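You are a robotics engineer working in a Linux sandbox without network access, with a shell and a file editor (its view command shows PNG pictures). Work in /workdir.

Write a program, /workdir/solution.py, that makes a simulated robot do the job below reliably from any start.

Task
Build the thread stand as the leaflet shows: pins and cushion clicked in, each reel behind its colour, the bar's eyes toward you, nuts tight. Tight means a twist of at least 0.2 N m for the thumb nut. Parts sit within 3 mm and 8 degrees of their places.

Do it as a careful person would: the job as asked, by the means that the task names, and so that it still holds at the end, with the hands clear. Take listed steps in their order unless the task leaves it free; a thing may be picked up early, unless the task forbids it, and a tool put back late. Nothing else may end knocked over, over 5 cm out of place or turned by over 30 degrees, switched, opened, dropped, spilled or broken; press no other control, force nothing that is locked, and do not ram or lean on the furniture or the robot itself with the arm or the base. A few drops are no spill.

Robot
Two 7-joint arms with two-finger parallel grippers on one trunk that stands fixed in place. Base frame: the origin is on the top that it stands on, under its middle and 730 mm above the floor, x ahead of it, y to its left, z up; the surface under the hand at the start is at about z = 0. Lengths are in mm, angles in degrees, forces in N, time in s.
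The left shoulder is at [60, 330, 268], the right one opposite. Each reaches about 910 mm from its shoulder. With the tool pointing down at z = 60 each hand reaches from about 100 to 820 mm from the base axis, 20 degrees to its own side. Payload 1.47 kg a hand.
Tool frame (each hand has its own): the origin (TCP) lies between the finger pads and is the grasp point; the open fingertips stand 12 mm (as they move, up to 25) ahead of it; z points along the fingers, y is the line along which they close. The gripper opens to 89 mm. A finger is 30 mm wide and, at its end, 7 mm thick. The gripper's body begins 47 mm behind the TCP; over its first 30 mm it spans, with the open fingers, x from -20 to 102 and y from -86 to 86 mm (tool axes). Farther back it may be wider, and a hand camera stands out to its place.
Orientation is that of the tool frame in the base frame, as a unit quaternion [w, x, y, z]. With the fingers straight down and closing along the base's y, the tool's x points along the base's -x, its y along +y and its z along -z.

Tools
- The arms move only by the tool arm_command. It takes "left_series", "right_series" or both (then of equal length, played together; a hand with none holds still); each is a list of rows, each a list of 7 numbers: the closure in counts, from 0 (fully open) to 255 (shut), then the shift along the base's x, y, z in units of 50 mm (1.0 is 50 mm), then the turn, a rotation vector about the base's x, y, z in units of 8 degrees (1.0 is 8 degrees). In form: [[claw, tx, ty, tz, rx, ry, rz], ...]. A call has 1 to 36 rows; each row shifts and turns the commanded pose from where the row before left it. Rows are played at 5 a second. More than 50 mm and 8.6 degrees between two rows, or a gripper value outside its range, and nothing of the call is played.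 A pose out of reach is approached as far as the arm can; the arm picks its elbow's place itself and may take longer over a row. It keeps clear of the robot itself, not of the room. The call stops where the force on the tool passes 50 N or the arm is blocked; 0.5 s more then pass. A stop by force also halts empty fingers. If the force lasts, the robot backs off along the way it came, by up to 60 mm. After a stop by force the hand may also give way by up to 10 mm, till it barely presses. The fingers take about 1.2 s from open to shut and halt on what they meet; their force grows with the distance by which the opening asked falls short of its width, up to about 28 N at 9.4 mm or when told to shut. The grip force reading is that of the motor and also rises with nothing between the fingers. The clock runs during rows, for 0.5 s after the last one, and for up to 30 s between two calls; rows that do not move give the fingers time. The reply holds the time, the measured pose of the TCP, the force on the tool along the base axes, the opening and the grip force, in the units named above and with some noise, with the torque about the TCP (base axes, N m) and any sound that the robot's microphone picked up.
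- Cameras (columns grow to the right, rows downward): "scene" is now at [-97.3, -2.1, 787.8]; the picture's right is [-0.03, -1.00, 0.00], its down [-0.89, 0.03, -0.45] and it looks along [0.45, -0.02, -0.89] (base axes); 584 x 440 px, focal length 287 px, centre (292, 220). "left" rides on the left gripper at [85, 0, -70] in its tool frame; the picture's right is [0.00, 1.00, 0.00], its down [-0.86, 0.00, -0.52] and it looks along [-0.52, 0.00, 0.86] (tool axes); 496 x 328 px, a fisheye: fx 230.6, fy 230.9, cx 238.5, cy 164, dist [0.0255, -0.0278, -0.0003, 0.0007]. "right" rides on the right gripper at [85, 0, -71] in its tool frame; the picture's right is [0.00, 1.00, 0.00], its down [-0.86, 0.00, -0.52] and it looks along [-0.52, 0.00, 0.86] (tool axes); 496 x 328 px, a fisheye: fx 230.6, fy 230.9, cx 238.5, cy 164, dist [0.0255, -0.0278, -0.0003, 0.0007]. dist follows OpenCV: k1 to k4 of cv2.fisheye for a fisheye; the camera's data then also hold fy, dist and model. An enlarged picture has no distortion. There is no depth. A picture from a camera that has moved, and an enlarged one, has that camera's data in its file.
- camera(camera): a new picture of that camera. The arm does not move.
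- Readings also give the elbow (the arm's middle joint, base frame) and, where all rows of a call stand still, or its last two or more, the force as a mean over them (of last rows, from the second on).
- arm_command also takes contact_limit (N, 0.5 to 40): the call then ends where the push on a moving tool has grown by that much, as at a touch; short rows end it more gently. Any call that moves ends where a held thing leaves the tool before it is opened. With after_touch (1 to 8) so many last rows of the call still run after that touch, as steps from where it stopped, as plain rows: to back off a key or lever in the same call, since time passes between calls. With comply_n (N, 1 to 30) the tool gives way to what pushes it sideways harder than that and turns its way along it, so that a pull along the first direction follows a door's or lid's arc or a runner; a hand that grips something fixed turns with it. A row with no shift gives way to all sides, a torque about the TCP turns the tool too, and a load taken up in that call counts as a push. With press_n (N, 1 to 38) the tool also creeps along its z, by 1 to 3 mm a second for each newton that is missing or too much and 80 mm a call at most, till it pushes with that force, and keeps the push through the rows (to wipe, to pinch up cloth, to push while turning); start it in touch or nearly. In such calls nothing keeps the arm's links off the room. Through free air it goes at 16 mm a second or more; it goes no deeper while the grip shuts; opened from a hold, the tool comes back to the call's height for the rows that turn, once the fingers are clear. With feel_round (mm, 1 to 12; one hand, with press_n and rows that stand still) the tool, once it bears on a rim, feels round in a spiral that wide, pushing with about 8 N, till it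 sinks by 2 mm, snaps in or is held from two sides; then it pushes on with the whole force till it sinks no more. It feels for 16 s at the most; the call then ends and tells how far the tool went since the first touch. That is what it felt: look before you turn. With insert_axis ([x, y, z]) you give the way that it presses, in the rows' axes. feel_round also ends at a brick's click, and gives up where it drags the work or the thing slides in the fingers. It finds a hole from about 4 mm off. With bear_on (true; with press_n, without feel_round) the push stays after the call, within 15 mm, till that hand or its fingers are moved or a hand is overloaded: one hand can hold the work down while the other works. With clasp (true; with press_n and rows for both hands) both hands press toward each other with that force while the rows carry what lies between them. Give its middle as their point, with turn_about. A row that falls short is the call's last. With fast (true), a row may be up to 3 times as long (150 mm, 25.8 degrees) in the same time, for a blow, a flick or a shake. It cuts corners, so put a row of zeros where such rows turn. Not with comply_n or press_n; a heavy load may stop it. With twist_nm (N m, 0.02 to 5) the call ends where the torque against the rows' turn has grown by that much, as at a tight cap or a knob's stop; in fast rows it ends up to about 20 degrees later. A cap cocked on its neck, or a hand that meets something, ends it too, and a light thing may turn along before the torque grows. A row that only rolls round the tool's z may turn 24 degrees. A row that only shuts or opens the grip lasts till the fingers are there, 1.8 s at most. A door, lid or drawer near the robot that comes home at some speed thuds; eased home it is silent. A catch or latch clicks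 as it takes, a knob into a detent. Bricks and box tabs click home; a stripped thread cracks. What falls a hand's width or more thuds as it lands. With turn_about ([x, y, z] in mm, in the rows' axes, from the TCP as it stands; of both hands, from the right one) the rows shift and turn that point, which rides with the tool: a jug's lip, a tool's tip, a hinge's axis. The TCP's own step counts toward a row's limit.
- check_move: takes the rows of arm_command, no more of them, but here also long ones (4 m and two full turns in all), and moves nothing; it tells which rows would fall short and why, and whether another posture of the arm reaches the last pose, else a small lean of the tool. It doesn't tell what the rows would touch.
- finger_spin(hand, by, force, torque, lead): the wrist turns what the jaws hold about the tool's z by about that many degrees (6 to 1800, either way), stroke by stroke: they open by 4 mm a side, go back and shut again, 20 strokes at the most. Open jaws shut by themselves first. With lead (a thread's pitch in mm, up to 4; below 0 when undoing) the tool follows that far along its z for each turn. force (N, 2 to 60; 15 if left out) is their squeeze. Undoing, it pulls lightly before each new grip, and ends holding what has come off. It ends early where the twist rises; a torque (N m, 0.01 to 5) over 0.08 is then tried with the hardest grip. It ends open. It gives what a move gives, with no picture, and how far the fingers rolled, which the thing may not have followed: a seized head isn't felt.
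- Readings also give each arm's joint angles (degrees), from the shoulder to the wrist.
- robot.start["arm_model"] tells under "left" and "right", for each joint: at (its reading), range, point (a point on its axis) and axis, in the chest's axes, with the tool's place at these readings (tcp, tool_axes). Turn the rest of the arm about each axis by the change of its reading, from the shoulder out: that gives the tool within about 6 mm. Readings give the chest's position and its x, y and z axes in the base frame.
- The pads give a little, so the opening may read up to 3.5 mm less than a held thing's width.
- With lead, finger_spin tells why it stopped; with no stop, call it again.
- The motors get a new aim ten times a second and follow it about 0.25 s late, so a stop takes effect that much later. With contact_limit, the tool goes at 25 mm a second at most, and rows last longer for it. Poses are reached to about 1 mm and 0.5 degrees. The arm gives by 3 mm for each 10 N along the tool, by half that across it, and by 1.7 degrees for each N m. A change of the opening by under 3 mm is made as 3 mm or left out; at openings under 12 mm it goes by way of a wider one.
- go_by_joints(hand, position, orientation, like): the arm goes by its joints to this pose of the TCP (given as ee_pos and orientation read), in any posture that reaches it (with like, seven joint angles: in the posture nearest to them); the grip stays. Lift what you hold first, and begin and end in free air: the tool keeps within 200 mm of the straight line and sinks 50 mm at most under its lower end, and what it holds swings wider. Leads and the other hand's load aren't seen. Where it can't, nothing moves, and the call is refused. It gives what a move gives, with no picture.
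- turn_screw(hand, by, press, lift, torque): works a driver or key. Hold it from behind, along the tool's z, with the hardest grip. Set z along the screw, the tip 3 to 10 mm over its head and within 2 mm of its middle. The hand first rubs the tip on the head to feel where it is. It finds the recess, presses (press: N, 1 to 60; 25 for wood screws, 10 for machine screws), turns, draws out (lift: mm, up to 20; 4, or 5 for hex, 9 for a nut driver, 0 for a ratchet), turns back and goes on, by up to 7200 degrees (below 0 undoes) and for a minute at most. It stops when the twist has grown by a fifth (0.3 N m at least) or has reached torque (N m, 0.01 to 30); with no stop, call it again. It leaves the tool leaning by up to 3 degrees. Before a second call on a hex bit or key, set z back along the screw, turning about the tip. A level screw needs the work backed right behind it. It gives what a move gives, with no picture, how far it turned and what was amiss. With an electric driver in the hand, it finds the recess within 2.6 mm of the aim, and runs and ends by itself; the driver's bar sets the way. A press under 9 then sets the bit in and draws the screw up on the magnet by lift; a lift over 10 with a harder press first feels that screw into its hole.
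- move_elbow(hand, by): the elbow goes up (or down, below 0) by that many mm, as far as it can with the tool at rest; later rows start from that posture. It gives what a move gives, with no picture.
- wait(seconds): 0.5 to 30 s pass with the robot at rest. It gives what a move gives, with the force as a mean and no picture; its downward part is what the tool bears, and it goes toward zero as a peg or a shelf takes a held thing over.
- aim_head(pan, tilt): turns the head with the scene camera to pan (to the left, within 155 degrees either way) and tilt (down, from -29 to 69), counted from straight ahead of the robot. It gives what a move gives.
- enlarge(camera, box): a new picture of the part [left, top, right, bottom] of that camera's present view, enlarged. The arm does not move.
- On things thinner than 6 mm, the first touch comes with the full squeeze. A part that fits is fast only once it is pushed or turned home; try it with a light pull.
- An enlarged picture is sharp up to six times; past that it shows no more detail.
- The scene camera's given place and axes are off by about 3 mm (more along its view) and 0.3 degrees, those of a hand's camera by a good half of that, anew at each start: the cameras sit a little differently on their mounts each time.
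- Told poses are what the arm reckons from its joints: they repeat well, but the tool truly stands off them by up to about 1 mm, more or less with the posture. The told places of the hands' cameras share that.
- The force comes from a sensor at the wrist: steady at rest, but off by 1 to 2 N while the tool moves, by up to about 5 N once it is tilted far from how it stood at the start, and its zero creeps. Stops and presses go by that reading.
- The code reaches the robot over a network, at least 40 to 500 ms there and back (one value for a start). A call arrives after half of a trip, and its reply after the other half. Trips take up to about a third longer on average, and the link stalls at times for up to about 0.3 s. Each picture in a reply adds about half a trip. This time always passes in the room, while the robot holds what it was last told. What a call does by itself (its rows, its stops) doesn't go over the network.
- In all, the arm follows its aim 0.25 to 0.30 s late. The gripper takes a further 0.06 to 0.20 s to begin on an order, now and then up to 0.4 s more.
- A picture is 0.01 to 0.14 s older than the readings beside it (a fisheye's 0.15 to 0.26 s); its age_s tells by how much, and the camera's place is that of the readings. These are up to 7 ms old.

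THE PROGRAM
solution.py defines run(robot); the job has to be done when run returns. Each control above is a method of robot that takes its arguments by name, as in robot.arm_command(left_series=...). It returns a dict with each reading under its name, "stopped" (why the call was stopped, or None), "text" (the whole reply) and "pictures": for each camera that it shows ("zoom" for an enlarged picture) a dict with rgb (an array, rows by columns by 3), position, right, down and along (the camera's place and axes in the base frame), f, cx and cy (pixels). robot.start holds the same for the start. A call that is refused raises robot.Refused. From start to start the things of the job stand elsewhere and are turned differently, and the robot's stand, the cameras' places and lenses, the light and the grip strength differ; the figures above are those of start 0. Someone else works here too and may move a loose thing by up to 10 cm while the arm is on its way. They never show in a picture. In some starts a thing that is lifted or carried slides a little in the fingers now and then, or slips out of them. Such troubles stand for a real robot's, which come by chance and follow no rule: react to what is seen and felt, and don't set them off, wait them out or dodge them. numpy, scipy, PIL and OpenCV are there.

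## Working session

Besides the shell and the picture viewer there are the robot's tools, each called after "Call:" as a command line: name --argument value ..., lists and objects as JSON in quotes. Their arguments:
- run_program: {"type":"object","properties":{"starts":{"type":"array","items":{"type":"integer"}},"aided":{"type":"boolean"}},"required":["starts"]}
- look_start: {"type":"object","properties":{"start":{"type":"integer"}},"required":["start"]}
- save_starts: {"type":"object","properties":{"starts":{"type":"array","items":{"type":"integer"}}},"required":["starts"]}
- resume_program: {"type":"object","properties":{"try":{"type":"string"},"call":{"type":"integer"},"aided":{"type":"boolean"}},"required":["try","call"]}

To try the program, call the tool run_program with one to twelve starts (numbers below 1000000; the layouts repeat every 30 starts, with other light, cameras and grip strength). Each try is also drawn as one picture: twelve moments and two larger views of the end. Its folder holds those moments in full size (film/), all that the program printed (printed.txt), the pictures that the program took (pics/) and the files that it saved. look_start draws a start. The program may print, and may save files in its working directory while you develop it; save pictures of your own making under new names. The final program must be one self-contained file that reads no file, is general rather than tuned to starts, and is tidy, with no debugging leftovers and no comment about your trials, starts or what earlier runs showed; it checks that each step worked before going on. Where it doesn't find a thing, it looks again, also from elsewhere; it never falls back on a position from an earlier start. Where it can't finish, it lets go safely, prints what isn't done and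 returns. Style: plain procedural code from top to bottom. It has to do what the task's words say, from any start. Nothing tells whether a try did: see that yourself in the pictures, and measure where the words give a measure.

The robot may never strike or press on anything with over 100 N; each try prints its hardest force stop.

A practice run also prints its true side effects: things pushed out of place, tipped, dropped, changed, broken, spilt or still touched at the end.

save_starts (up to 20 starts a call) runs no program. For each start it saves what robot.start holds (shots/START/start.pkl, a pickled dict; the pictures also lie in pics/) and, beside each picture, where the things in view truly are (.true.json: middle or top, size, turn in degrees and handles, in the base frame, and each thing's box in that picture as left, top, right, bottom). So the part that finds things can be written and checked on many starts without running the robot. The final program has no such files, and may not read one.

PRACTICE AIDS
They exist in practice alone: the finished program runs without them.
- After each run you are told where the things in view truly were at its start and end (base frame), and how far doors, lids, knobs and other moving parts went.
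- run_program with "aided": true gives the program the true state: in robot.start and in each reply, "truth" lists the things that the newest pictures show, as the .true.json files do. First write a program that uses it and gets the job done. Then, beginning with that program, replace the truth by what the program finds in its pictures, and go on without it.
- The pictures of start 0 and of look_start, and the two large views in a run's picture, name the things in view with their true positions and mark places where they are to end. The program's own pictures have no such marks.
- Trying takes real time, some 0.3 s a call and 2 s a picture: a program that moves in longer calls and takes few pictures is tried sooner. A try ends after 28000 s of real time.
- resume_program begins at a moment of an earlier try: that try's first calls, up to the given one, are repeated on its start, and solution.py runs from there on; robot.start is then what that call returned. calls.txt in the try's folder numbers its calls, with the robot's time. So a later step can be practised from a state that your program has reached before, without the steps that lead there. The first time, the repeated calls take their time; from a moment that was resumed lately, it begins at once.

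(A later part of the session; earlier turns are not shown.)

```bash
cd /workdir; cat src/c_move.py src/d_see.py
```

```text
# ---------------------------------------------------------------- moving

def call(control, **arguments):
    reply = getattr(state['robot'], control)(**arguments)
    if 'left_ee_pos' in reply:
        state['reading'] = reply
        state['clicked'] |= any(sound in str(reply.get('heard')) for sound in ('snap', 'click'))
    return reply


def tool_pose(hand):
    w, x, y, z = state['reading'][hand + '_orientation']
    return np.array(state['reading'][hand + '_ee_pos'], float), Rotation.from_quat([x, y, z, w]).as_matrix()


def finger_gap(hand):
    return state['reading'][hand + '_finger_gap']


def closure(gap):
    return float(np.interp(gap, [0, 6, 12, 22.4, 36.7, 54, 72, 88.7], [255, 235, 220, 190, 150, 100, 50, 0]))


def from_shoulder(hand, place):
    return np.subtract(place[:2], [60, 330 * SIDE[hand]])


def wrist_roll(hand, place, yaw):
    """About where the last joint stands at this pose when the elbow is up."""
    return wrap(SIDE[hand] * (yaw - heading(from_shoulder(hand, place))) - 180)


def wrist_strain(hand, place, yaw):
    """How far the last joint stands from the middle of its range, which moves a little as the hand goes down."""
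    return abs(wrap(wrist_roll(hand, place, yaw) - 8))


def take_aim(hand):
    """Go on from where the tool is, after it was stopped or has moved by itself."""
    place, rot = tool_pose(hand)
    yaw = heading(rot[:, 1]) - 90
    aims[hand].update(place=place, rot=rot, yaw=yaw, lean=float(np.degrees(np.arctan2(rot[2, 0], -rot[2, 2]))))


def rows_to(hand, place, yaw=None, lean=None, step=40.0, count=None):
    """The rows of a straight move from the hand's aim; the aim moves on to its end."""
    aim = aims[hand]
    start = np.array([*aim['place'], aim['yaw'], aim['lean']])
    way = np.array([*place, aim['yaw'] if yaw is None else yaw, aim['lean'] if lean is None else lean]) - start
    way[3] = wrap(way[3])
    askew = turn_between(tool_rot(*start[3:]), aim['rot'])
    count = count or int(max(np.linalg.norm(way[:3]) / step, (np.hypot(*way[3:]) + np.linalg.norm(askew)) / 7)) + 1
    rows = []
    for k in range(1, count + 1):
        pose = start + way * k / count
        rot = spin(askew * (1 - k / count)) @ tool_rot(*pose[3:])
        rows.append([aim['claw']] + (way[:3] / count / 50).tolist() + (turn_between(aim['rot'], rot) / 8).tolist())
        aim.update(place=pose[:3], rot=rot, yaw=pose[3], lean=pose[4])
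    return rows


def still(hand, count):
    return [[aims[hand]['claw'], 0, 0, 0, 0, 0, 0]] * count


def play(series, **options):
    """Play rows on one hand or both, and let the tools come to rest. True if they got to their aims."""
    length = max(len(rows) for rows in series.values()) + 2
    series = {hand: rows + still(hand, length - len(rows)) for hand, rows in series.items()}
    for first in range(0, length, 36):
        stopped = call('arm_command', **{hand + '_series': rows[first:first + 36] for hand, rows in series.items()},
                       **options)['stopped']
        if stopped:
            break
    arrived = not stopped
    for hand in series:
        place, rot = tool_pose(hand)
        astray = np.linalg.norm(place - aims[hand]['place']) > 10 or np.linalg.norm(turn_between(rot, aims[hand]['rot'])) > 5
        if stopped or astray:
            take_aim(hand)
            arrived = False
    return arrived


def move(hand, place, yaw=None, lean=None, step=40.0, **options):
    return play({hand: rows_to(hand, place, yaw, lean, step)}, **options)


def swing(hand, place, yaw, lean=0.0):
    """Go through free air by the joints, which keeps the elbow up and off the side wall."""
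    rot = tool_rot(yaw, lean)
    way = from_shoulder(hand, place - WRIST * rot[:, 2])
    reach = np.linalg.norm(way)
    like = [-SIDE[hand] * heading(way), 0.19 * reach - 89, 0, 184 - 0.17 * reach, 0, 75, wrist_roll(hand, place, yaw)]
    try:
        call('go_by_joints', hand=hand, position=[float(v) for v in place], like=[float(v) for v in like],
             orientation=np.roll(Rotation.from_matrix(rot).as_quat(), 1).tolist())
    except state['robot'].Refused:
        return False
    take_aim(hand)
    return np.linalg.norm(aims[hand]['place'] - place) < 5 and abs(wrap(aims[hand]['yaw'] - yaw)) < 3


def rise(hand, height):
    place = aims[hand]['place']
    return place[2] > height - 5 or move(hand, [*place[:2], height])


def travel(hand, place, yaw, lean=0.0, height=TRAVEL):
    """Up, across and down."""
    above = np.array([*place[:2], max(height, place[2])])
    return rise(hand, height) and swing(hand, above, yaw, lean) and (place[2] >= height or move(hand, place, yaw, lean))


def settle(hand):
    """Take out what the tool stands off its aim."""
    for _ in range(2):
        place, rot = tool_pose(hand)
        miss = aims[hand]['place'] - place
        turn = turn_between(rot, aims[hand]['rot'])
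        if np.linalg.norm(miss[:2]) < 0.7 and np.abs(turn).max() < 0.3:
            return
        row = [aims[hand]['claw']] + (0.8 * miss / 50).tolist() + (0.8 * turn / 8).tolist()
        call('arm_command', **{hand + '_series': [row] + still(hand, 2)})


def set_gap(gap, *hands):
    for hand in hands:
        aims[hand]['claw'] = closure(gap)
    call('arm_command', **{hand + '_series': still(hand, 3) for hand in hands})


def rest_place(hand):
    return np.array([330, 365 * SIDE[hand], 230.0])


def park(*hands):
    """Take the hands aside, out of the scene camera's view of the work."""
    return all([travel(hand, rest_place(hand), 90 * SIDE[hand]) for hand in hands
                if np.linalg.norm(aims[hand]['place'] - rest_place(hand)) > 5])


def unfold_arms():
    """Bring both arms aside: the left elbow passes low under the wall cabinet, the right keeps off the side wall."""
    elbow = state['reading']['left_elbow']
    if elbow[0] > 130 and elbow[2] > 450:
        call('move_elbow', hand='left', by=440 - elbow[2])
        take_aim('left')
    move('left', [*aims['left']['place'][:2], min(aims['left']['place'][2], 240)], step=25)
    move('left', rest_place('left'), step=25)
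    return all(swing(hand, rest_place(hand), 90 * SIDE[hand]) for hand in SIDE)


# ---------------------------------------------------------------- seeing

def note_cameras():
    """Keep each camera's lens and where it sits: the scene camera in the room, the others on their tools."""
    state['cameras'] = {}
    for name, raw in state['reading']['pictures'].items():
        place, rot = tool_pose(name) if name in SIDE else (np.zeros(3), LEVEL)
        state['cameras'][name] = {
            'eye': (raw['position'] - place) @ rot, 'axes': rot.T @ np.array([raw['right'], raw['down'], raw['along']]).T,
            'f': raw['f'], 'centre': np.array([raw['cx'], raw['cy']]), 'size': np.array(raw['rgb'].shape[1::-1]),
            'error': np.zeros(6)}


def corrected(pic, error):
    """The picture with its camera shifted and turned in its own axes."""
    return dict(pic, eye=pic['eye'] + pic['axes'] @ error[:3], axes=pic['axes'] @ spin(error[3:]))


def look(name, points, margin):
    """An enlarged picture that holds these points and the margin round them, as far as the camera sees them."""
    camera = state['cameras'][name]
    place, rot = tool_pose(name) if name in SIDE else (np.zeros(3), LEVEL)
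    seen = ((np.atleast_2d(points) - place) @ rot - camera['eye']) @ camera['axes']
    seen = (seen[:, None] + margin * np.array([[1, 0, 0], [-1, 0, 0], [0, 1, 0], [0, -1, 0]])).reshape(-1, 3)
    off = np.hypot(seen[:, 0], seen[:, 1]) + 1e-9
    scale = np.arctan2(off, seen[:, 2]) / off if name in SIDE else 1 / seen[:, 2]
    pixels = camera['centre'] + camera['f'] * seen[:, :2] * scale[:, None]
    low, high = np.clip(pixels.min(0), 0, camera['size'] - 30), np.clip(pixels.max(0), 30, camera['size'])
    raw = call('enlarge', camera=name, box=[int(v) for v in (*low, *high)])['pictures']['zoom']
    return corrected({'rgb': raw['rgb'].astype(np.float32), 'eye': np.array(raw['position'], float),
                      'axes': np.array([raw['right'], raw['down'], raw['along']], float).T, 'f': raw['f'],
                      'centre': np.array([raw['cx'], raw['cy']], float), 'camera': name, 'fields': {},
                      'fingers': (place, rot, finger_gap(name)) if name in SIDE else None}, camera['error'])


def project(pic, points):
    seen = (points - pic['eye']) @ pic['axes']
    return pic['centre'] + pic['f'] * seen[..., :2] / np.maximum(seen[..., 2:], 1.0)


def in_view(pic, pixels):
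    return ((pixels > 3) & (pixels < np.array(pic['rgb'].shape[1::-1]) - 3)).all(-1)


def open_outline(pic, kind, place, rot):
    """A thing's outline without what the fingers of the camera's own hand hide or touch."""
    points, tangents = outline(kind, place, rot, pic['eye'])
    seen = np.ones(len(points), bool)
    if pic['fingers']:
        tcp, axes, gap = pic['fingers']
        eye, ends = (pic['eye'] - tcp) @ axes, (points - tcp) @ axes
        for x in (15, 5, -5, -15):
            share = np.minimum((eye[0] - x) / np.maximum(eye[0] - ends[:, 0], 1e-3), 1)
            across, y, z = (eye + share[:, None] * (ends - eye)).T
            out = np.abs(y) - gap / 2
            seen &= (across > 15.5) | (z > TIP) | (out < -0.5) | (out > np.interp(z, [-40, 2, 3], [45, 17, 7]))
    return (points[seen], tangents[seen]) if seen.sum() > 5 else (points, tangents)


def sample(image, pixels):
    """The image's values at these pixels, zero outside it."""
    grid = (pixels.astype(np.float32) - 0.5).reshape(-1, pixels.shape[-2], 2)
    return cv2.remap(image, grid, None, cv2.INTER_LINEAR).reshape(pixels.shape[:-1] + image.shape[2:])


def gradients(pic, blur):
    """The colour structure tensor: xx, yy and xy."""
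    smooth = cv2.GaussianBlur(np.log(pic['rgb'] + 15), (0, 0), blur)
    gx, gy = cv2.Sobel(smooth, -1, 1, 0), cv2.Sobel(smooth, -1, 0, 1)
    return (gx * gx).sum(2), (gy * gy).sum(2), (gx * gy).sum(2)


def edge_response(pic, blur, pixels, normals):
    """How clearly the picture shows edges with these normals at these pixels: 1 at best, below 0 across them."""
    if blur not in pic['fields']:
        xx, yy, xy = gradients(pic, blur)
        noise = 3 * np.percentile(xx + yy, 35) + (0.06 / blur) ** 2
        around = 0.35 * (xx + yy) + 0.65 * cv2.GaussianBlur(xx + yy, (0, 0), 2.0 * blur) + noise
        pic['fields'][blur] = (np.dstack([xx - yy, 2 * xy]) / (1.6 * around[..., None])).astype(np.float32)
    field, (nx, ny) = sample(pic['fields'][blur], pixels), normals.T
    return field[..., 0] * (nx * nx - ny * ny) + field[..., 1] * 2 * nx * ny


def edge_pixels(pic, points, tangents):
    """The pixels of edge points, and the normals of the edges there."""
    pixels = project(pic, points)
    along = project(pic, points + 0.1 * tangents) - pixels
    return pixels, along[:, ::-1] * [1, -1] / (np.linalg.norm(along, axis=1, keepdims=True) + 1e-9)


def edge_matches(pic, kind, place, rot, reach):
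    """The thing's edge points in its own frame; for each, the best edge within reach, its normal and a weight."""
    points, tangents = open_outline(pic, kind, place, rot)
    pixels, normals = edge_pixels(pic, points, tangents)
    steps = np.arange(-reach, reach + 0.1, 0.25)[:, None]
    response = np.maximum(edge_response(pic, 1.0, pixels + steps[..., None] * normals, normals), 1e-3)
    best = (response * (1 - 0.5 * (steps / reach) ** 2)).argmax(0)
    mass = (np.abs(steps - steps[best, 0]) <= 1.25) * response ** 2
    weight = 2 * np.clip(response[best, np.arange(len(best))] - 0.15, 0, 0.5) * in_view(pic, pixels)
    return (points - place) @ rot, pixels + ((mass * steps).sum(0) / mass.sum(0))[:, None] * normals, normals, weight


def edge_misfit(pic, place, rot, matches):
    points, pixels, normals, weight = matches
    return weight * ((project(pic, place + points @ rot.T) - pixels) * normals).sum(1)


def likeness(pics, kind, place, rot):
    """The share of a thing's outline that the pictures show, of as much of it as is in view if that is enough."""
    found = []
    for pic in pics:
        pixels, normals = edge_pixels(pic, *open_outline(pic, kind, place, rot))
        found.extend(np.clip(edge_response(pic, 1.0, pixels, normals) / 0.8, -0.3, 1)[in_view(pic, pixels)])
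    enough = min(90, 0.45 * len(outline(kind, place, rot, pics[0]['eye'])[0]))
    return float(sum(found) / max(len(found), enough))


def fit(pics, kind, place, rot, slack, frame=LEVEL, reaches=(4, 3, 2, 2)):
    """Pull a thing's pose onto the edges; slack is how far it may be off along and about the axes of frame."""
    def moved(change):
        return place + frame @ (change * slack)[:3], spin(frame @ (change * slack)[3:]) @ rot

    def misfit(change):
        pose = moved(change)
        off = np.concatenate([edge_misfit(pic, *pose, found) for pic, found in zip(pics, matches)])
        return np.concatenate([off / (1 + (off / (0.15 * reach)) ** 2) ** 0.25, change])

    change = np.zeros(6)
    for reach in reaches:
        matches = [edge_matches(pic, kind, *moved(change), reach) for pic in pics]
        change = least_squares(misfit, change, max_nfev=10).x
    place, rot = moved(change)
    return {'kind': kind, 'place': place, 'rot': rot, 'score': likeness(pics, kind, place, rot)}


def scan(pic, kind, rot, places, step):
    """The rough likeness of a thing at each of some places that lie close together, a step apart."""
    middle = places.mean(0)
    points, tangents = open_outline(pic, kind, middle, rot)
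    thinned = slice(None, None, max(1, len(points) // (200 if 'wire' in SHAPES[kind] else 70)))
    points, tangents = points[thinned], tangents[thinned]
    blur = max(1.0, round(0.5 * step * pic['f'] / np.linalg.norm(middle - pic['eye'])))
    pixels = project(pic, places[:, None] + (points - middle))
    return np.clip(edge_response(pic, blur, pixels, edge_pixels(pic, points, tangents)[1]), -0.3, 0.8).mean(1)


def search(pic, kind, poses, low, high, step, count):
    """The likeliest poses of a thing, one for each spot, in a patch of the table; poses are (height, rotation)."""
    grid = np.stack(np.meshgrid(np.arange(low[0], high[0], step), np.arange(low[1], high[1], step), [0.0]), -1)[:, :, 0]
    busy = edge_density(pic, grid + poses[0][0] * UP) > 0.1
    scores, which = np.zeros(busy.shape, np.float32), np.zeros(busy.shape, int)
    tiles = np.where(busy, ((grid - [*low, 0]) // 90) @ [1, 100, 0], -1)
    for tile in np.unique(tiles[busy]):
        cells = tiles == tile
        found = np.array([scan(pic, kind, rot, grid[cells] + height * UP, step) for height, rot in poses])
        scores[cells], which[cells] = found.max(0), found.argmax(0)
    peaks = np.argwhere((scores >= cv2.dilate(scores, np.ones((7, 7)))) & (scores > 0.1))
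    peaks = sorted(map(tuple, peaks), key=lambda cell: -scores[cell])[:count]
    return [(grid[cell] + poses[which[cell]][0] * UP, poses[which[cell]][1]) for cell in peaks]


def search_by_marks(pic, kind, mark, row, apart):
    """The likeliest level poses of a thing that has a row of round marks, from pairs of them so many apart."""
    spots = [place for place, _ in search(pic, mark, [(row[0][2], LEVEL)], *TABLE, 1.5, 30)]
    poses = []
    for a in spots:
        for b in spots:
            if abs(np.linalg.norm(b - a) - (row[apart][0] - row[0][0])) < 4:
                rot = spin(heading(b - a) * UP)
                poses += [(a - rot @ first, rot) for first in row[:-apart]]
    return sorted(poses, key=lambda pose: -scan(pic, kind, pose[1], pose[0][None], 4)[0])[:4]


def edge_density(pic, points):
    """Near 0 where the picture is plain round these points, and near 1 where an edge passes within 12 mm."""
    xx, yy, _ = gradients(pic, 1.0)
    width = int(24 * pic['f'] / np.linalg.norm(points.reshape(-1, 3).mean(0) - pic['eye'])) | 1
    edges = (xx + yy > 12 * np.percentile(xx + yy, 35)).astype(np.float32)
    return sample(cv2.dilate(edges, np.ones((width, width))), project(pic, points))


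def tint(pic, points):
    """The colour at these points whatever the brightness: red against green, and yellow against blue."""
    red, green, blue = np.log(np.median(sample(pic['rgb'], project(pic, points)), axis=0) + 15)
    return np.array([red - green, (red + green) / 2 - blue])


def skin_tint(pic, thing):
    shape = SHAPES[thing['kind']]
    points = ring(shape['skin'][0], (0, 0, shape['skin'][1]))[:, :3]
    if 'profile' in shape:
        seen = unhidden(shape, points, (pic['eye'] - thing['place']) @ thing['rot'])
        points = points[seen] if seen.any() else points
    return tint(pic, thing['place'] + points @ thing['rot'].T)
```

```bash
cd /workdir; cat src/e_base.py src/f_find.py
```

```text
# ---------------------------------------------------------------- the base

def table_pictures():
    """The table in three enlargements of the scene camera, with the hands aside."""
    park(*SIDE)
    return [look('scene', [(x, y + dy, 0) for x in (110, 580) for dy in (-220, 220)], 0) for y in (340, 0, -340)]


def find_base(pics):
    """Find the base anywhere on the table by its row of dots. True if it was found."""
    found = [fit(pics, 'base', place, rot, [3, 3, 0.3, 0, 0, 3])
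             for pic in pics for place, rot in search_by_marks(pic, 'base', 'dot', DOTS, 2)]
    best = max(found, key=lambda thing: thing['score'], default={'score': 0})
    if best['score'] > 0.35:
        state['base'] = best['place'], best['rot']
    return best['score'] > 0.35


def base_in(pic, slack):
    """The base as a picture shows it, about where it was last seen; None if it is not there."""
    place, rot = state['base']
    guesses = [(place, rot)] + search(pic, 'base', [(0, rot)], place[:2] - 18, place[:2] + 18, 1.5, 2)
    best = max((fit([pic], 'base', *guess, slack, reaches=(8, 5, 3, 2)) for guess in guesses), key=lambda thing: thing['score'])
    return best if best['score'] > 0.45 else None


def free_room(pics):
    """A grid on the table, and how far each of its points is from the edges that things other than the base make."""
    grid = np.stack(np.meshgrid(np.arange(0.0, 600, 2), np.arange(-500.0, 500, 2), [0.0]), -1)[:, :, 0]
    taken = np.zeros(grid.shape[:2], bool)
    for pic in pics:
        xx, yy, _ = gradients(pic, 1.0)
        edges = (xx + yy > 0.5).astype(np.uint8)
        cv2.fillConvexPoly(edges, cv2.convexHull(project(pic, on_base(
            np.vstack([CORNERS * [1.05, 1.1, 1], CORNERS * [1.05, 1.1, 0]]))).astype(np.int32)), 0)
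        for foot in on_base(POST_FEET):
            cv2.line(edges, *project(pic, foot + [[0, 0, 0], [0, 0, 115]]).astype(int).tolist(), 0, 30)
        taken |= sample(edges, project(pic, grid)) > 0
    taken[grid[..., 0] < 160] = False
    return grid, 2 * cv2.distanceTransform((~taken).astype(np.uint8), cv2.DIST_L2, 5)


def turning_spot(pics):
    """The nearest spot where the base has room to turn."""
    grid, room = free_room(pics)
    away = np.linalg.norm(grid - state['base'][0], axis=2)
    merit = np.where((grid[..., 0] >= 220) & (away < 160), np.minimum(room, 170) - 0.05 * away, -1000)
    return grid[np.unravel_index(merit.argmax(), merit.shape)]


def slide_base(spot, angle):
    """Take the base by its posts with both hands, slide it to the spot and turn it there."""
    place, rot = state['base']
    posts = sorted((POST_FEET + 76 * UP) @ rot.T, key=lambda post: -(spin(angle / 2 * UP) @ post)[1])
    posts = dict(zip(('left', 'right'), posts))
    yaws = {hand: min(heading(rot[:, 1]), heading(-rot[:, 1]),
                      key=lambda yaw: wrist_strain(hand, spot + spin(angle / 2 * UP) @ post, yaw + angle / 2))
            for hand, post in posts.items()}
    set_gap(45, *SIDE)
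    if (all(travel(hand, place + posts[hand] + 75 * UP, yaws[hand]) for hand in SIDE)
            and play({hand: rows_to(hand, place + posts[hand]) for hand in SIDE}, contact_limit=6)):
        set_gap(0, *SIDE)
        if all(9 < finger_gap(hand) < 16 for hand in SIDE):
            count = int(np.linalg.norm(spot - place) / 8) + 1
            series = {hand: rows_to(hand, spot + posts[hand], count=count) for hand in SIDE}
            for share in np.linspace(0, angle, int(abs(angle) / 4) + 2)[1:]:
                for hand in SIDE:
                    series[hand] += rows_to(hand, spot + spin(share * UP) @ posts[hand], yaws[hand] + share, count=1)
            play(series)
        set_gap(45, *SIDE)
    play({hand: rows_to(hand, [*aims[hand]['place'][:2], TRAVEL]) for hand in SIDE})


def face_base():
    """Turn the base on the table till its dots face the robot. True if they do."""
    for _ in range(7):
        pics = table_pictures()
        if not find_base(pics):
            continue
        angle = wrap(-heading(state['base'][1][:, 1]))
        if abs(angle) < 12:
            return True
        slide_base(turning_spot(pics), angle if abs(angle) < 100 else angle / 2)
    return False


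def learn_mount(name, pics, leeway, base_leeway):
    """Fit how a camera sits on its mount, together with the base's pose, to its pictures. True if they agree."""
    place, rot = state['base']
    views = [(pic, base_in(pic, [5, 5, 3, 0.5, 0.5, 1])) for pic in pics]
    views = [(pic, edge_matches(pic, 'base', found['place'], found['rot'], 2)) for pic, found in views if found]

    def base_pose(values):
        return np.array([*(place[:2] + values[6:8]), 0]), spin(values[8] * UP) @ rot

    def misfit(values):
        return np.concatenate([edge_misfit(corrected(pic, values[:6]), *base_pose(values), matches)
                               for pic, matches in views] + [values / [*leeway, *base_leeway]])

    values = least_squares(misfit, least_squares(misfit, np.zeros(9)).x, loss='soft_l1').x
    if len(views) < 0.7 * len(pics) or np.abs(misfit(values)).mean() > 1 or np.abs(values[:6] / leeway).max() > 5:
        return False
    state['cameras'][name]['error'] = state['cameras'][name]['error'] + values[:6]
    state['base'] = base_pose(values)
    return True


def calibrate(name):
    """Calibrate a camera on the base: a hand's with the hand turned several ways, the scene camera after those."""
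    if name == 'scene':
        return learn_mount(name, [look(name, on_base(CORNERS), 60)], [3, 3, 6, 0.3, 0.3, 0.3], [0.1, 0.1, 0.05])
    pics = []
    for x, y, z, yaw in ((0, 10, 200, 10), (0, -25, 85, 0), (-20, -45, 185, 90), (0, -90, 185, 180), (20, -45, 185, 250)):
        if travel(name, on_base((-SIDE[name] * x, y, z)), SIDE[name] * yaw + heading(state['base'][1][:, 1]), 0, 185):
            pics.append(look(name, on_base(np.vstack([DOTS[1:5], HOLES[1:5]])), 25))
    park(name)
    return len(pics) > 3 and learn_mount(name, pics, [2, 2, 2, 0.2, 0.2, 0.2], [30, 30, 5])


def prepare_base():
    """Step 1: the base stands with its dots toward the robot, and the cameras agree on where it is."""
    waiting = ['left', 'right', 'scene']
    for _ in range(4):
        if not face_base():
            return False
        while waiting and calibrate(waiting[0]):
            waiting.pop(0)
        if not waiting:
            pic = look('scene', on_base(DOTS), 15)
            for seat, dot in zip([seat for seat in seats if seat['kind'] == 'reel'], DOTS):
                seat['tint'] = tint(pic, on_base(ring(3, dot)[:, :3]))
            return True
    return False


# ---------------------------------------------------------------- finding the parts

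def upright(thing):
    return thing['rot'][2, 2] > 0.85


def resting_poses(kind):
    """The heights and rotations in which a loose part may rest: standing, or lying in any direction."""
    standing, lying = {'pin': (44, 12), 'reel': (29, 22), 'thimble': (14, 13), 'cushion': (29, 24), 'nut': (14, 18)}[kind]
    return [(standing, LEVEL)], [(lying, spin(yaw * UP) @ spin([0, 90, 0])) for yaw in range(0, 360, 15)]


def fit_resting(pic, kind, place, rot, lift, reaches=(8, 5, 3, 2)):
    """Fit a part that rests on something; lift is how much its height is in doubt."""
    level = rot[2, 2] > 0.85
    thing = fit([pic], kind, place, rot, [3, 3, lift, 0, 0, 5 if kind == 'bar' or not level else 0], reaches=reaches)
    sight = (pic['eye'] - thing['place']) @ thing['rot']
    return dict(thing, camera=pic['camera'], tint=skin_tint(pic, thing), end_on=np.hypot(*sight[:2]) < 0.27 * abs(sight[2]))


def fit_near(pic, thing, reach, lift):
    """The best fit of a part within reach of where it was last seen; the bar and a lying part also end for end."""
    kind, place = thing['kind'], thing['place']
    turns = (-2, 0, 2) if kind == 'bar' else (0,) if upright(thing) else (-14, -7, 0, 7, 14)
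    poses = [(place[2], spin(turn * UP) @ thing['rot']) for turn in turns]
    guesses = search(pic, kind, poses, place[:2] - reach, place[:2] + reach, 1, 3) + [(place, thing['rot'])]
    if len(turns) > 1:
        guesses += [(place, spin(180 * UP) @ rot) for place, rot in guesses]
    return max((fit_resting(pic, kind, *guess, lift) for guess in guesses), key=lambda found: found['score'])


def fit_any_way(pic, thing):
    """The best fit of a part in a close picture; if that is poor, it may lie though it seemed to stand, or the reverse."""
    kind, place = thing['kind'], thing['place']
    found = fit_near(pic, thing, 20, 3)
    if found['score'] > 0.6 or kind == 'bar':
        return found
    guesses = search(pic, kind, resting_poses(kind)[int(upright(thing))], place[:2] - 25, place[:2] + 25, 1.5, 3)
    others = [fit_resting(pic, kind, *guess, 3) for guess in guesses]
    return max([found] + [other for other in others if other['score'] > 0.6], key=lambda find: find['score'])


def merit_of(find):
    """A find's likeness, less something for each time that a close look found nothing there."""
    return find['score'] - 0.15 * sum(np.linalg.norm((find['place'] - spot)[:2]) < 15 for spot in state['missed'])


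def plausible(thing):
    """Whether a find has its kind's colour and is not a part that is already in its place."""
    red, yellow = thing['tint']
    coloured = {'pin': yellow < 0.55, 'thimble': yellow < 0.55, 'cushion': red > 0.45 > yellow - 0.2,
                'nut': yellow > 0.65, 'reel': not thing['end_on'], 'bar': True}[thing['kind']]
    return coloured and all(np.linalg.norm((on_base(seat['at']) - thing['place'])[:2]) > 9 for seat in seats
                            if seat['done'] and seat['kind'] != 'bar' or seat['done'] and thing['kind'] == 'bar')


def find_parts(pics, kind, poses, wanted):
    """Up to so many parts of a kind; a find that is not clear is looked at again in a closer picture."""
    finds = []
    for pic in pics:
        guesses = (search_by_marks(pic, 'bar', 'hole', np.array([(-115, 0, 26), (115, 0, 26)]), 1) if kind == 'bar'
                   else search(pic, kind, poses, *TABLE, 2, wanted + 8))
        finds += [fit_resting(pic, kind, place + 20 * UP * (kind == 'bar'), rot, 0, (3, 2)) for place, rot in guesses]
    found, tried = [], []
    for thing in sorted(filter(plausible, finds), key=merit_of, reverse=True):
        if len(found) == wanted or len(tried) > wanted + 4 or thing['score'] < 0.35:
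            break
        if (any(np.linalg.norm((thing['place'] - other['place'])[:2]) < 15 for other in found + things)
                or any(np.linalg.norm(thing['place'] - other['place']) < 15 and thing['camera'] == other['camera']
                       for other in tried)):
            continue
        tried.append(thing)
        if thing['score'] < 0.72:
            thing = fit_near(look(thing['camera'], thing['place'], 140 if kind == 'bar' else 45), thing, 5, 0)
        if merit_of(thing) > (0.4 if kind == 'bar' else 0.58) and plausible(thing):
            found.append(thing)
    return found


def survey():
    """Look over the table from the head and from both hands for the parts that are not yet in their places."""
    pics = table_pictures()
    if not find_base(pics):
        return False
    state['room'] = free_room(pics)
    pics += [look(hand, [(x, SIDE[hand] * y, 20) for x in (170, 490) for y in (200, 440)], 0) for hand in SIDE]
    things.clear()
    for kind in ('bar', 'reel', 'cushion', 'nut', 'pin', 'thimble'):
        for poses in [None] if kind == 'bar' else resting_poses(kind):
            wanted = (sum(seat['kind'] == kind and not seat['done'] for seat in seats)
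                      - sum(thing['kind'] == kind for thing in things))
            if wanted:
                things.extend(find_parts(pics, kind, poses, wanted))
    return True


def part_for(seat):
    """The loose part that belongs in a seat: a reel by its colour, else the nearest upright one."""
    loose = [thing for thing in things if thing['kind'] == seat['kind']]
    if seat['kind'] != 'reel':
        return max(loose, key=lambda thing: (upright(thing), -thing['place'][0]), default=None)
    free = [other for other in seats if other['kind'] == 'reel' and not other['done']]
    unlike = np.array([[np.linalg.norm(other['tint'] - thing['tint']) for other in free] for thing in loose])
    pairs = zip(*linear_sum_assignment(unlike.reshape(len(loose), len(free)) ** 2))
    return next((loose[k] for k, n in pairs if free[n] is seat), None)
```

```bash
cd /workdir; cat src/g_hand.py src/h_run.py
```

```text
# ---------------------------------------------------------------- room for the hand

def obstacles(without=None):
    """Points on the robot's own columns, on the base, on the parts that sit on it and on the loose parts."""
    place, rot = state['base']
    return np.vstack([ring(radius, (x, y, z), 12)[:, :3] for x, y, radius in COLUMNS for z in range(20, 400, 40)]
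                     + [surface('base', place, rot)]
                     + [surface(seat['kind'], on_base(seat['at']), rot) for seat in seats if seat['done']]
                     + [surface(thing['kind'], thing['place'], thing['rot']) for thing in things if thing is not without])


def clearance(points, place, rot, gap):
    """How far these points stay from the fingers, their brackets, the gripper's body, the camera and the wrist."""
    x, y, z = ((points - place) @ rot).T
    boxes = [(-15, 15, gap / 2 + 7, TIP), (-15, 15, gap / 2 + 17, TIP - 22),
             (-20, 20, max(50, gap / 2 + 42), TIP - 59), (-20, 102, 50, -47), (-55, 102, 60, -90)]
    return min(np.max([back - x, x - front, np.abs(y) - side, z - end], axis=0).min() for back, front, side, end in boxes)


def roomiest(hand, poses, gap, points):
    """Of these poses (place, yaw, lean), the one that leaves most room on the way down and suits the arm best."""
    def merit(pose):
        place, yaw, lean = pose
        rot = tool_rot(yaw, lean)
        roll = wrist_strain(hand, place, yaw)
        cramped = max(0, FOLDED - 8 - np.linalg.norm(from_shoulder(hand, place - WRIST * rot[:, 2])))
        balked = sum(max(0, 1 - abs(wrap(2 * (yaw - other))) / 90) + (abs(wrap(yaw - other)) < 40) for other in state['balked'])
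        room = min(clearance(points, place + up * UP, rot, gap) for up in (0, 25, 50))
        return min(room, 9) - 0.01 * roll - 0.5 * max(roll - 135, 0) - 0.2 * abs(lean) - cramped - 5 * balked

    return max(poses, key=merit)


# ---------------------------------------------------------------- taking a part

def holds(hand, kind):
    return abs(finger_gap(hand) - PARTS[kind]['width'] + 1) < 3.2


def grip_pose(hand, thing, yaw):
    """The pose that takes an upright part with this yaw; near the shoulder it leans, so that the arm can fold to it."""
    way = from_shoulder(hand, thing['place'])
    outward = np.cos(np.radians(yaw + 180 - heading(way)))
    lean = float(np.clip(-max(0, FOLDED - np.linalg.norm(way)) / 4.6 / outward, -23, 8))
    tips = thing['place'] + (PARTS[thing['kind']]['grip'] - TIP) * UP
    return tips - tool_rot(yaw, lean) @ [-0.3 * lean, 0, TIP], yaw, lean


def lying_grip(hand, thing):
    """The pose that takes a lying part with its top toward the camera, or the other way if the wrist can't turn so far."""
    part = PARTS[thing['kind']]
    yaw, lean = heading(-thing['rot'][:, 2]), 4 - 0.9 * part['width']
    if wrist_strain(hand, thing['place'], yaw) > 130:
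        yaw, lean = yaw + 180, 0.0
    back = max(0, 18 - part['half'])
    depth = (part['width'] / 2 + 2 + (15 + back) * np.sin(np.radians(lean))) / np.cos(np.radians(lean))
    return thing['place'] - tool_rot(yaw, lean) @ [-back, 0, TIP - depth], yaw, lean


def best_grip(hand, thing):
    """The roomiest grip; for the bar, the one that leaves the wrist within its range at both ends of the way."""
    if not upright(thing):
        return lying_grip(hand, thing)
    if thing['kind'] != 'bar':
        poses = [grip_pose(hand, thing, yaw) for yaw in range(0, 360, 6)]
        return roomiest(hand, poses, PARTS[thing['kind']]['opening'], obstacles(thing))
    ends = (thing['place'], heading(thing['rot'][:, 0])), (state['base'][0], heading(state['base'][1][:, 0]))
    flip = min((0, 180), key=lambda flip: max(wrist_strain(hand, place, yaw + flip) for place, yaw in ends))
    return grip_pose(hand, thing, ends[0][1] + flip)


def look_closely(hand, thing):
    """Hover over a part and find it in the hand's camera. The pose that takes it, or None if it is not there."""
    kind, part = thing['kind'], PARTS[thing['kind']]
    for _ in range(3):
        place, yaw, lean = best_grip(hand, thing)
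        if not travel(hand, place + (part['half'] + TIP - part['grip'] + (65 if kind == 'bar' else 22)) * UP, yaw, lean):
            state['balked'].append(yaw)
            return None
        span = 115 * thing['rot'][:, 0] if kind == 'bar' else 0.6 * part['half'] * thing['rot'][:, 2]
        found = fit_any_way(look(hand, [thing['place'] - span, thing['place'] + span], 36), thing)
        if found['score'] < 0.4:
            state['missed'].append(thing['place'])
            return None
        moved = np.linalg.norm((found['place'] - thing['place'])[:2])
        thing.update(place=found['place'], rot=found['rot'])
        pose = grip_pose(hand, thing, yaw) if upright(thing) and kind != 'bar' else best_grip(hand, thing)
        if moved < 8 and abs(wrap(pose[1] - yaw)) < 20:
            return pose
    return None


def pick(hand, thing):
    """Take a part and lift it. True if the hand holds it."""
    kind, part = thing['kind'], PARTS[thing['kind']]
    set_gap(part['opening'], hand)
    pose = look_closely(hand, thing)
    if pose is None:
        return False
    place, yaw, lean = pose
    move(hand, place + (part['half'] + TIP - part['grip'] + 10) * UP, yaw, lean)
    settle(hand)
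    if not move(hand, place, contact_limit=4):
        if tool_pose(hand)[0][2] > place[2] + 6.5:
            state['balked'].append(yaw)
            return False
        move(hand, aims[hand]['place'] + UP)
    set_gap(0, hand)
    place, rot = tool_pose(hand)
    state['held'] = (thing['place'] - place) @ rot * [1, 0, 1], rot.T @ thing['rot']
    state['taken'] = place, yaw, lean
    if holds(hand, kind) and move(hand, aims[hand]['place'] + 14 * UP, contact_limit=8) and holds(hand, kind):
        things[:] = [other for other in things if other is not thing]
        return True
    state['balked'].append(yaw)
    set_gap(part['opening'], hand)
    return False


def put_back(hand, kind):
    """Set a held part down where it was taken; if the arm does not get there, lower it where it is."""
    place, yaw, lean = state['taken']
    if not any(travel(hand, place + 40 * UP, yaw, lean) for _ in range(2)):
        place = np.array([*aims[hand]['place'][:2], TIP])
    move(hand, place - 2 * UP, contact_limit=3)
    set_gap(PARTS[kind]['opening'], hand)


def clear_spot(hand):
    """A clear spot on the table near the base, with a clear way from the shoulder for a hand that lies low."""
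    grid, room = state['room']
    points = obstacles()[::3, :2]

    def merit(spot):
        way = from_shoulder(hand, spot)
        path = spot[:2] - np.outer([0, 50, 100, 150, 200], way / np.linalg.norm(way))
        rows, columns = np.clip((path - grid[0, 0, :2])[:, ::-1] // 2, 0, np.array(room.shape) - 1).astype(int).T
        free = min(room[rows, columns].min() + 15, np.linalg.norm(points - path[:, None], axis=2).min() - 15, 70)
        return free - 0.03 * np.linalg.norm(spot - state['base'][0])

    return max((spot for spot in grid[::8, 60::8].reshape(-1, 3) if 470 < np.linalg.norm(from_shoulder(hand, spot)) < 640),
               key=merit)


def stand_up(hand, kind):
    """Stand a part that was taken lying on a clear spot; if it is held the wrong way for that, lay it there turned."""
    offset, turn = state['held']
    spot = clear_spot(hand)
    yaw = heading(from_shoulder(hand, spot)) + 180
    yaw, lean = (yaw, 63.0) if turn[0, 2] > 0 else (yaw + 100 * SIDE[hand], 0.0)
    rot = tool_rot(yaw, lean)
    place = spot - rot @ offset - surface(kind, np.zeros(3), rot @ turn)[:, 2].min() * UP
    if not (travel(hand, place + 150 * UP, yaw, aims[hand]['lean']) and move(hand, place + 25 * UP, yaw, lean)):
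        return put_back(hand, kind)
    move(hand, place - 4 * UP, contact_limit=2)
    set_gap(PARTS[kind]['opening'] + 8, hand)
    move(hand, aims[hand]['place'] + 40 * UP, step=15)
    move(hand, place + 170 * UP, yaw, 0.0)


# ---------------------------------------------------------------- placing a part

def measure_held(hand, kind, knocked):
    """Find how the part sits between the fingers: it may have slid, and tilted if it was knocked. True if it was seen."""
    place, rot = tool_pose(hand)
    offset, turn = state['held']
    half = PARTS[kind]['half']
    ends = [(-115, 0, 0), (90, 0, 0)] if kind == 'bar' else [(0, 0, -half), (0, 0, 0.7 * half)]
    pic = look(hand, place + (offset + np.array(ends) @ turn.T) @ rot.T, 28)
    middle = place + rot @ offset
    shifts = np.array([(x, 0, z) for x in np.arange(-8, 8.1, 0.7) for z in np.arange(-6, 22.1, 0.7)]) @ rot.T
    guesses = [(middle, rot @ turn)]
    for tilt in (0, -5, 5, -10, 10, -16, 16) if knocked else (0,):
        tilted = rot @ spin([0, tilt, 0]) @ turn
        guesses.append((middle + shifts[scan(pic, kind, tilted, middle + shifts, 0.7).argmax()], tilted))
    slack = [2, 0.5, 2, 0, 2 if knocked else 0.3, 0.3 * (kind == 'bar')]
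    best = max((fit([pic], kind, *guess, slack, rot, (6, 4, 3, 2)) for guess in guesses),
               key=lambda found: found['score'] - 0.004 * np.linalg.norm(found['place'] - middle))
    if best['score'] > 0.36:
        state['held'] = (best['place'] - place) @ rot, rot.T @ best['rot']
    return best['score'] > 0.36


def measure_base(hand, seat):
    """Find the base in the hand's camera; if it is not about where it was, find it anew from the head and say so."""
    found = base_in(look(hand, on_base(np.vstack([CORNERS * [0.8, 1, 1], seat['at']])), 10), [3, 3, 1.5, 0, 0, 1])
    if found is None:
        find_base(table_pictures())
        return False
    state['base'] = found['place'], found['rot']
    return True


def seated_pose(kind, middle, yaw):
    """The pose with about this yaw that puts the held part upright with its middle there."""
    offset, turn = state['held']
    lean = float(np.clip(np.degrees(np.arctan2(turn[0, 2], -turn[2, 2])), -28, 28))
    if kind == 'bar':
        yaw += wrap(heading(state['base'][1][:, 0]) - heading(tool_rot(yaw, lean) @ turn[:, 0]))
    half = PARTS[kind]['half']
    return middle - half * UP - tool_rot(yaw, lean) @ (offset - half * turn[:, 2]), yaw, lean


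def bring(hand, seat, knocked):
    """Carry the part over its seat and line it up there by the hand's camera. True if it is lined up."""
    kind, part = seat['kind'], PARTS[seat['kind']]
    poses = [seated_pose(kind, on_base(seat['at']), yaw) for yaw in range(0, 360, 6)]
    place, yaw, lean = roomiest(hand, poses, part['opening'], obstacles())
    if not (travel(hand, place + (part['entry'] + 28) * UP, yaw, lean) and holds(hand, kind)
            and measure_base(hand, seat) and measure_held(hand, kind, knocked)):
        state['balked'].append(yaw)
        return False
    place, yaw, lean = seated_pose(kind, on_base(seat['at']), aims[hand]['yaw'])
    move(hand, place + (part['entry'] + 4) * UP, yaw, lean, contact_limit=4)
    settle(hand)
    return holds(hand, kind)


def feel_in(hand, force):
    """Feel round for the hole and press."""
    call('arm_command', **{hand + '_series': still(hand, 3)}, press_n=force, feel_round=4, insert_axis=[0, 0, -1])
    take_aim(hand)


def held_middle(hand):
    place, rot = tool_pose(hand)
    return place + rot @ state['held'][0]


def insert(hand, seat):
    """Lower the part into its seat, and press it if it is one that clicks. True if it went in."""
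    kind, part = seat['kind'], PARTS[seat['kind']]
    state['clicked'] = False
    move(hand, seated_pose(kind, on_base(seat['at']), aims[hand]['yaw'])[0] - 3 * UP, contact_limit=3)
    if kind in ('pin', 'cushion'):
        feel_in(hand, 28)
        return state['clicked'] or measure_held(hand, kind, True) and held_middle(hand)[2] - seat['at'][2] < 6
    if held_middle(hand)[2] - seat['at'][2] > part['entry'] - 2.2:
        feel_in(hand, 8)
    return held_middle(hand)[2] - seat['at'][2] < part['entry'] - 2.2


def press_home(hand, seat):
    """Press a part that stands in its hole home with the shut fingers. True if it clicked or is as low as it belongs."""
    top = on_base(seat['at']) + (PARTS[seat['kind']]['half'] + TIP) * UP
    move(hand, top + 14 * UP, lean=0.0)
    set_gap(0, hand)
    move(hand, top - 2 * UP, contact_limit=3)
    call('arm_command', **{hand + '_series': still(hand, 8)}, press_n=30)
    take_aim(hand)
    home = state['clicked'] or aims[hand]['place'][2] < top[2] + 1
    move(hand, top + 20 * UP)
    set_gap(PARTS[seat['kind']]['opening'], hand)
    return home


def screw_down(hand):
    """Turn the nut till it is tight. True if the twist has risen to what was asked."""
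    for _ in range(7):
        stopped = call('finger_spin', hand=hand, by=1800, force=20, torque=0.3, lead=1.0)['stopped']
        if stopped:
            break
    aims[hand]['claw'] = closure(finger_gap(hand))
    take_aim(hand)
    return 'torque asked' in str(stopped)


def sits(camera, seat):
    """Whether a camera shows the part in its seat."""
    kind, place = seat['kind'], on_base(seat['at'])
    half = PARTS[kind]['half']
    ends = on_base(POST_FEET + 95 * UP) if kind == 'bar' else [place - half * UP, place + half * UP]
    thing = fit([look(camera, ends, 24)], kind, place, state['base'][1], [1, 1, 2, 0, 0, 0.5 * (kind == 'bar')],
                reaches=(8, 5, 3, 2))
    return thing['score'] > 0.4 and np.linalg.norm(thing['place'] - place) < 3


def finish_seat(hand, seat):
    """Make a part that has entered its seat fast, let go and look at it. True if it sits."""
    kind, part = seat['kind'], PARTS[seat['kind']]
    fast = kind != 'nut' or screw_down(hand)
    set_gap(part['opening'], hand)
    rise(hand, seat['at'][2] + part['half'] + TIP + 20)
    if kind in ('pin', 'cushion') and not state['clicked']:
        fast = press_home(hand, seat)
    return fast and (sits(hand, seat) or park(hand) and sits('scene', seat))


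def place_part(hand, seat):
    """Put the held part in its seat. True if it sits there."""
    knocked, state['balked'] = False, []
    for _ in range(4):
        if bring(hand, seat, knocked):
            if insert(hand, seat):
                return finish_seat(hand, seat)
            knocked = True
        if not holds(hand, seat['kind']):
            return False
    put_back(hand, seat['kind'])
    return False


# ---------------------------------------------------------------- the job

def fill(seat):
    """Fetch the part for a seat and put it there; after any trouble, look over the table again. True if it sits."""
    state.update(balked=[], missed=[])
    for attempt in range(8):
        if (attempt or part_for(seat) is None) and not survey():
            continue
        thing = part_for(seat)
        if thing is None:
            continue
        hand = 'left' if thing['place'][1] > 0 else 'right'
        park(*(other for other in SIDE if other != hand))
        if not pick(hand, thing):
            continue
        if not upright(thing):
            stand_up(hand, thing['kind'])
        elif place_part(hand, seat):
            return True
    return False


def run(robot):
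    state.update(robot=robot, reading=robot.start, clicked=False)
    things.clear()
    seats[:] = [{'kind': kind, 'at': at, 'done': False} for kind, part in PARTS.items() for at in part['seats']]
    for hand in SIDE:
        aims[hand] = {'claw': 0.0}
        take_aim(hand)
    note_cameras()
    if unfold_arms() and prepare_base():
        for seat in seats:
            seat['done'] = fill(seat)
            if not seat['done']:
                break
    park(*SIDE)
    missing = [seat['kind'] for seat in seats if not seat['done']]
    print('Not done: ' + ', '.join(missing) if missing else 'The thread stand is built.')
```

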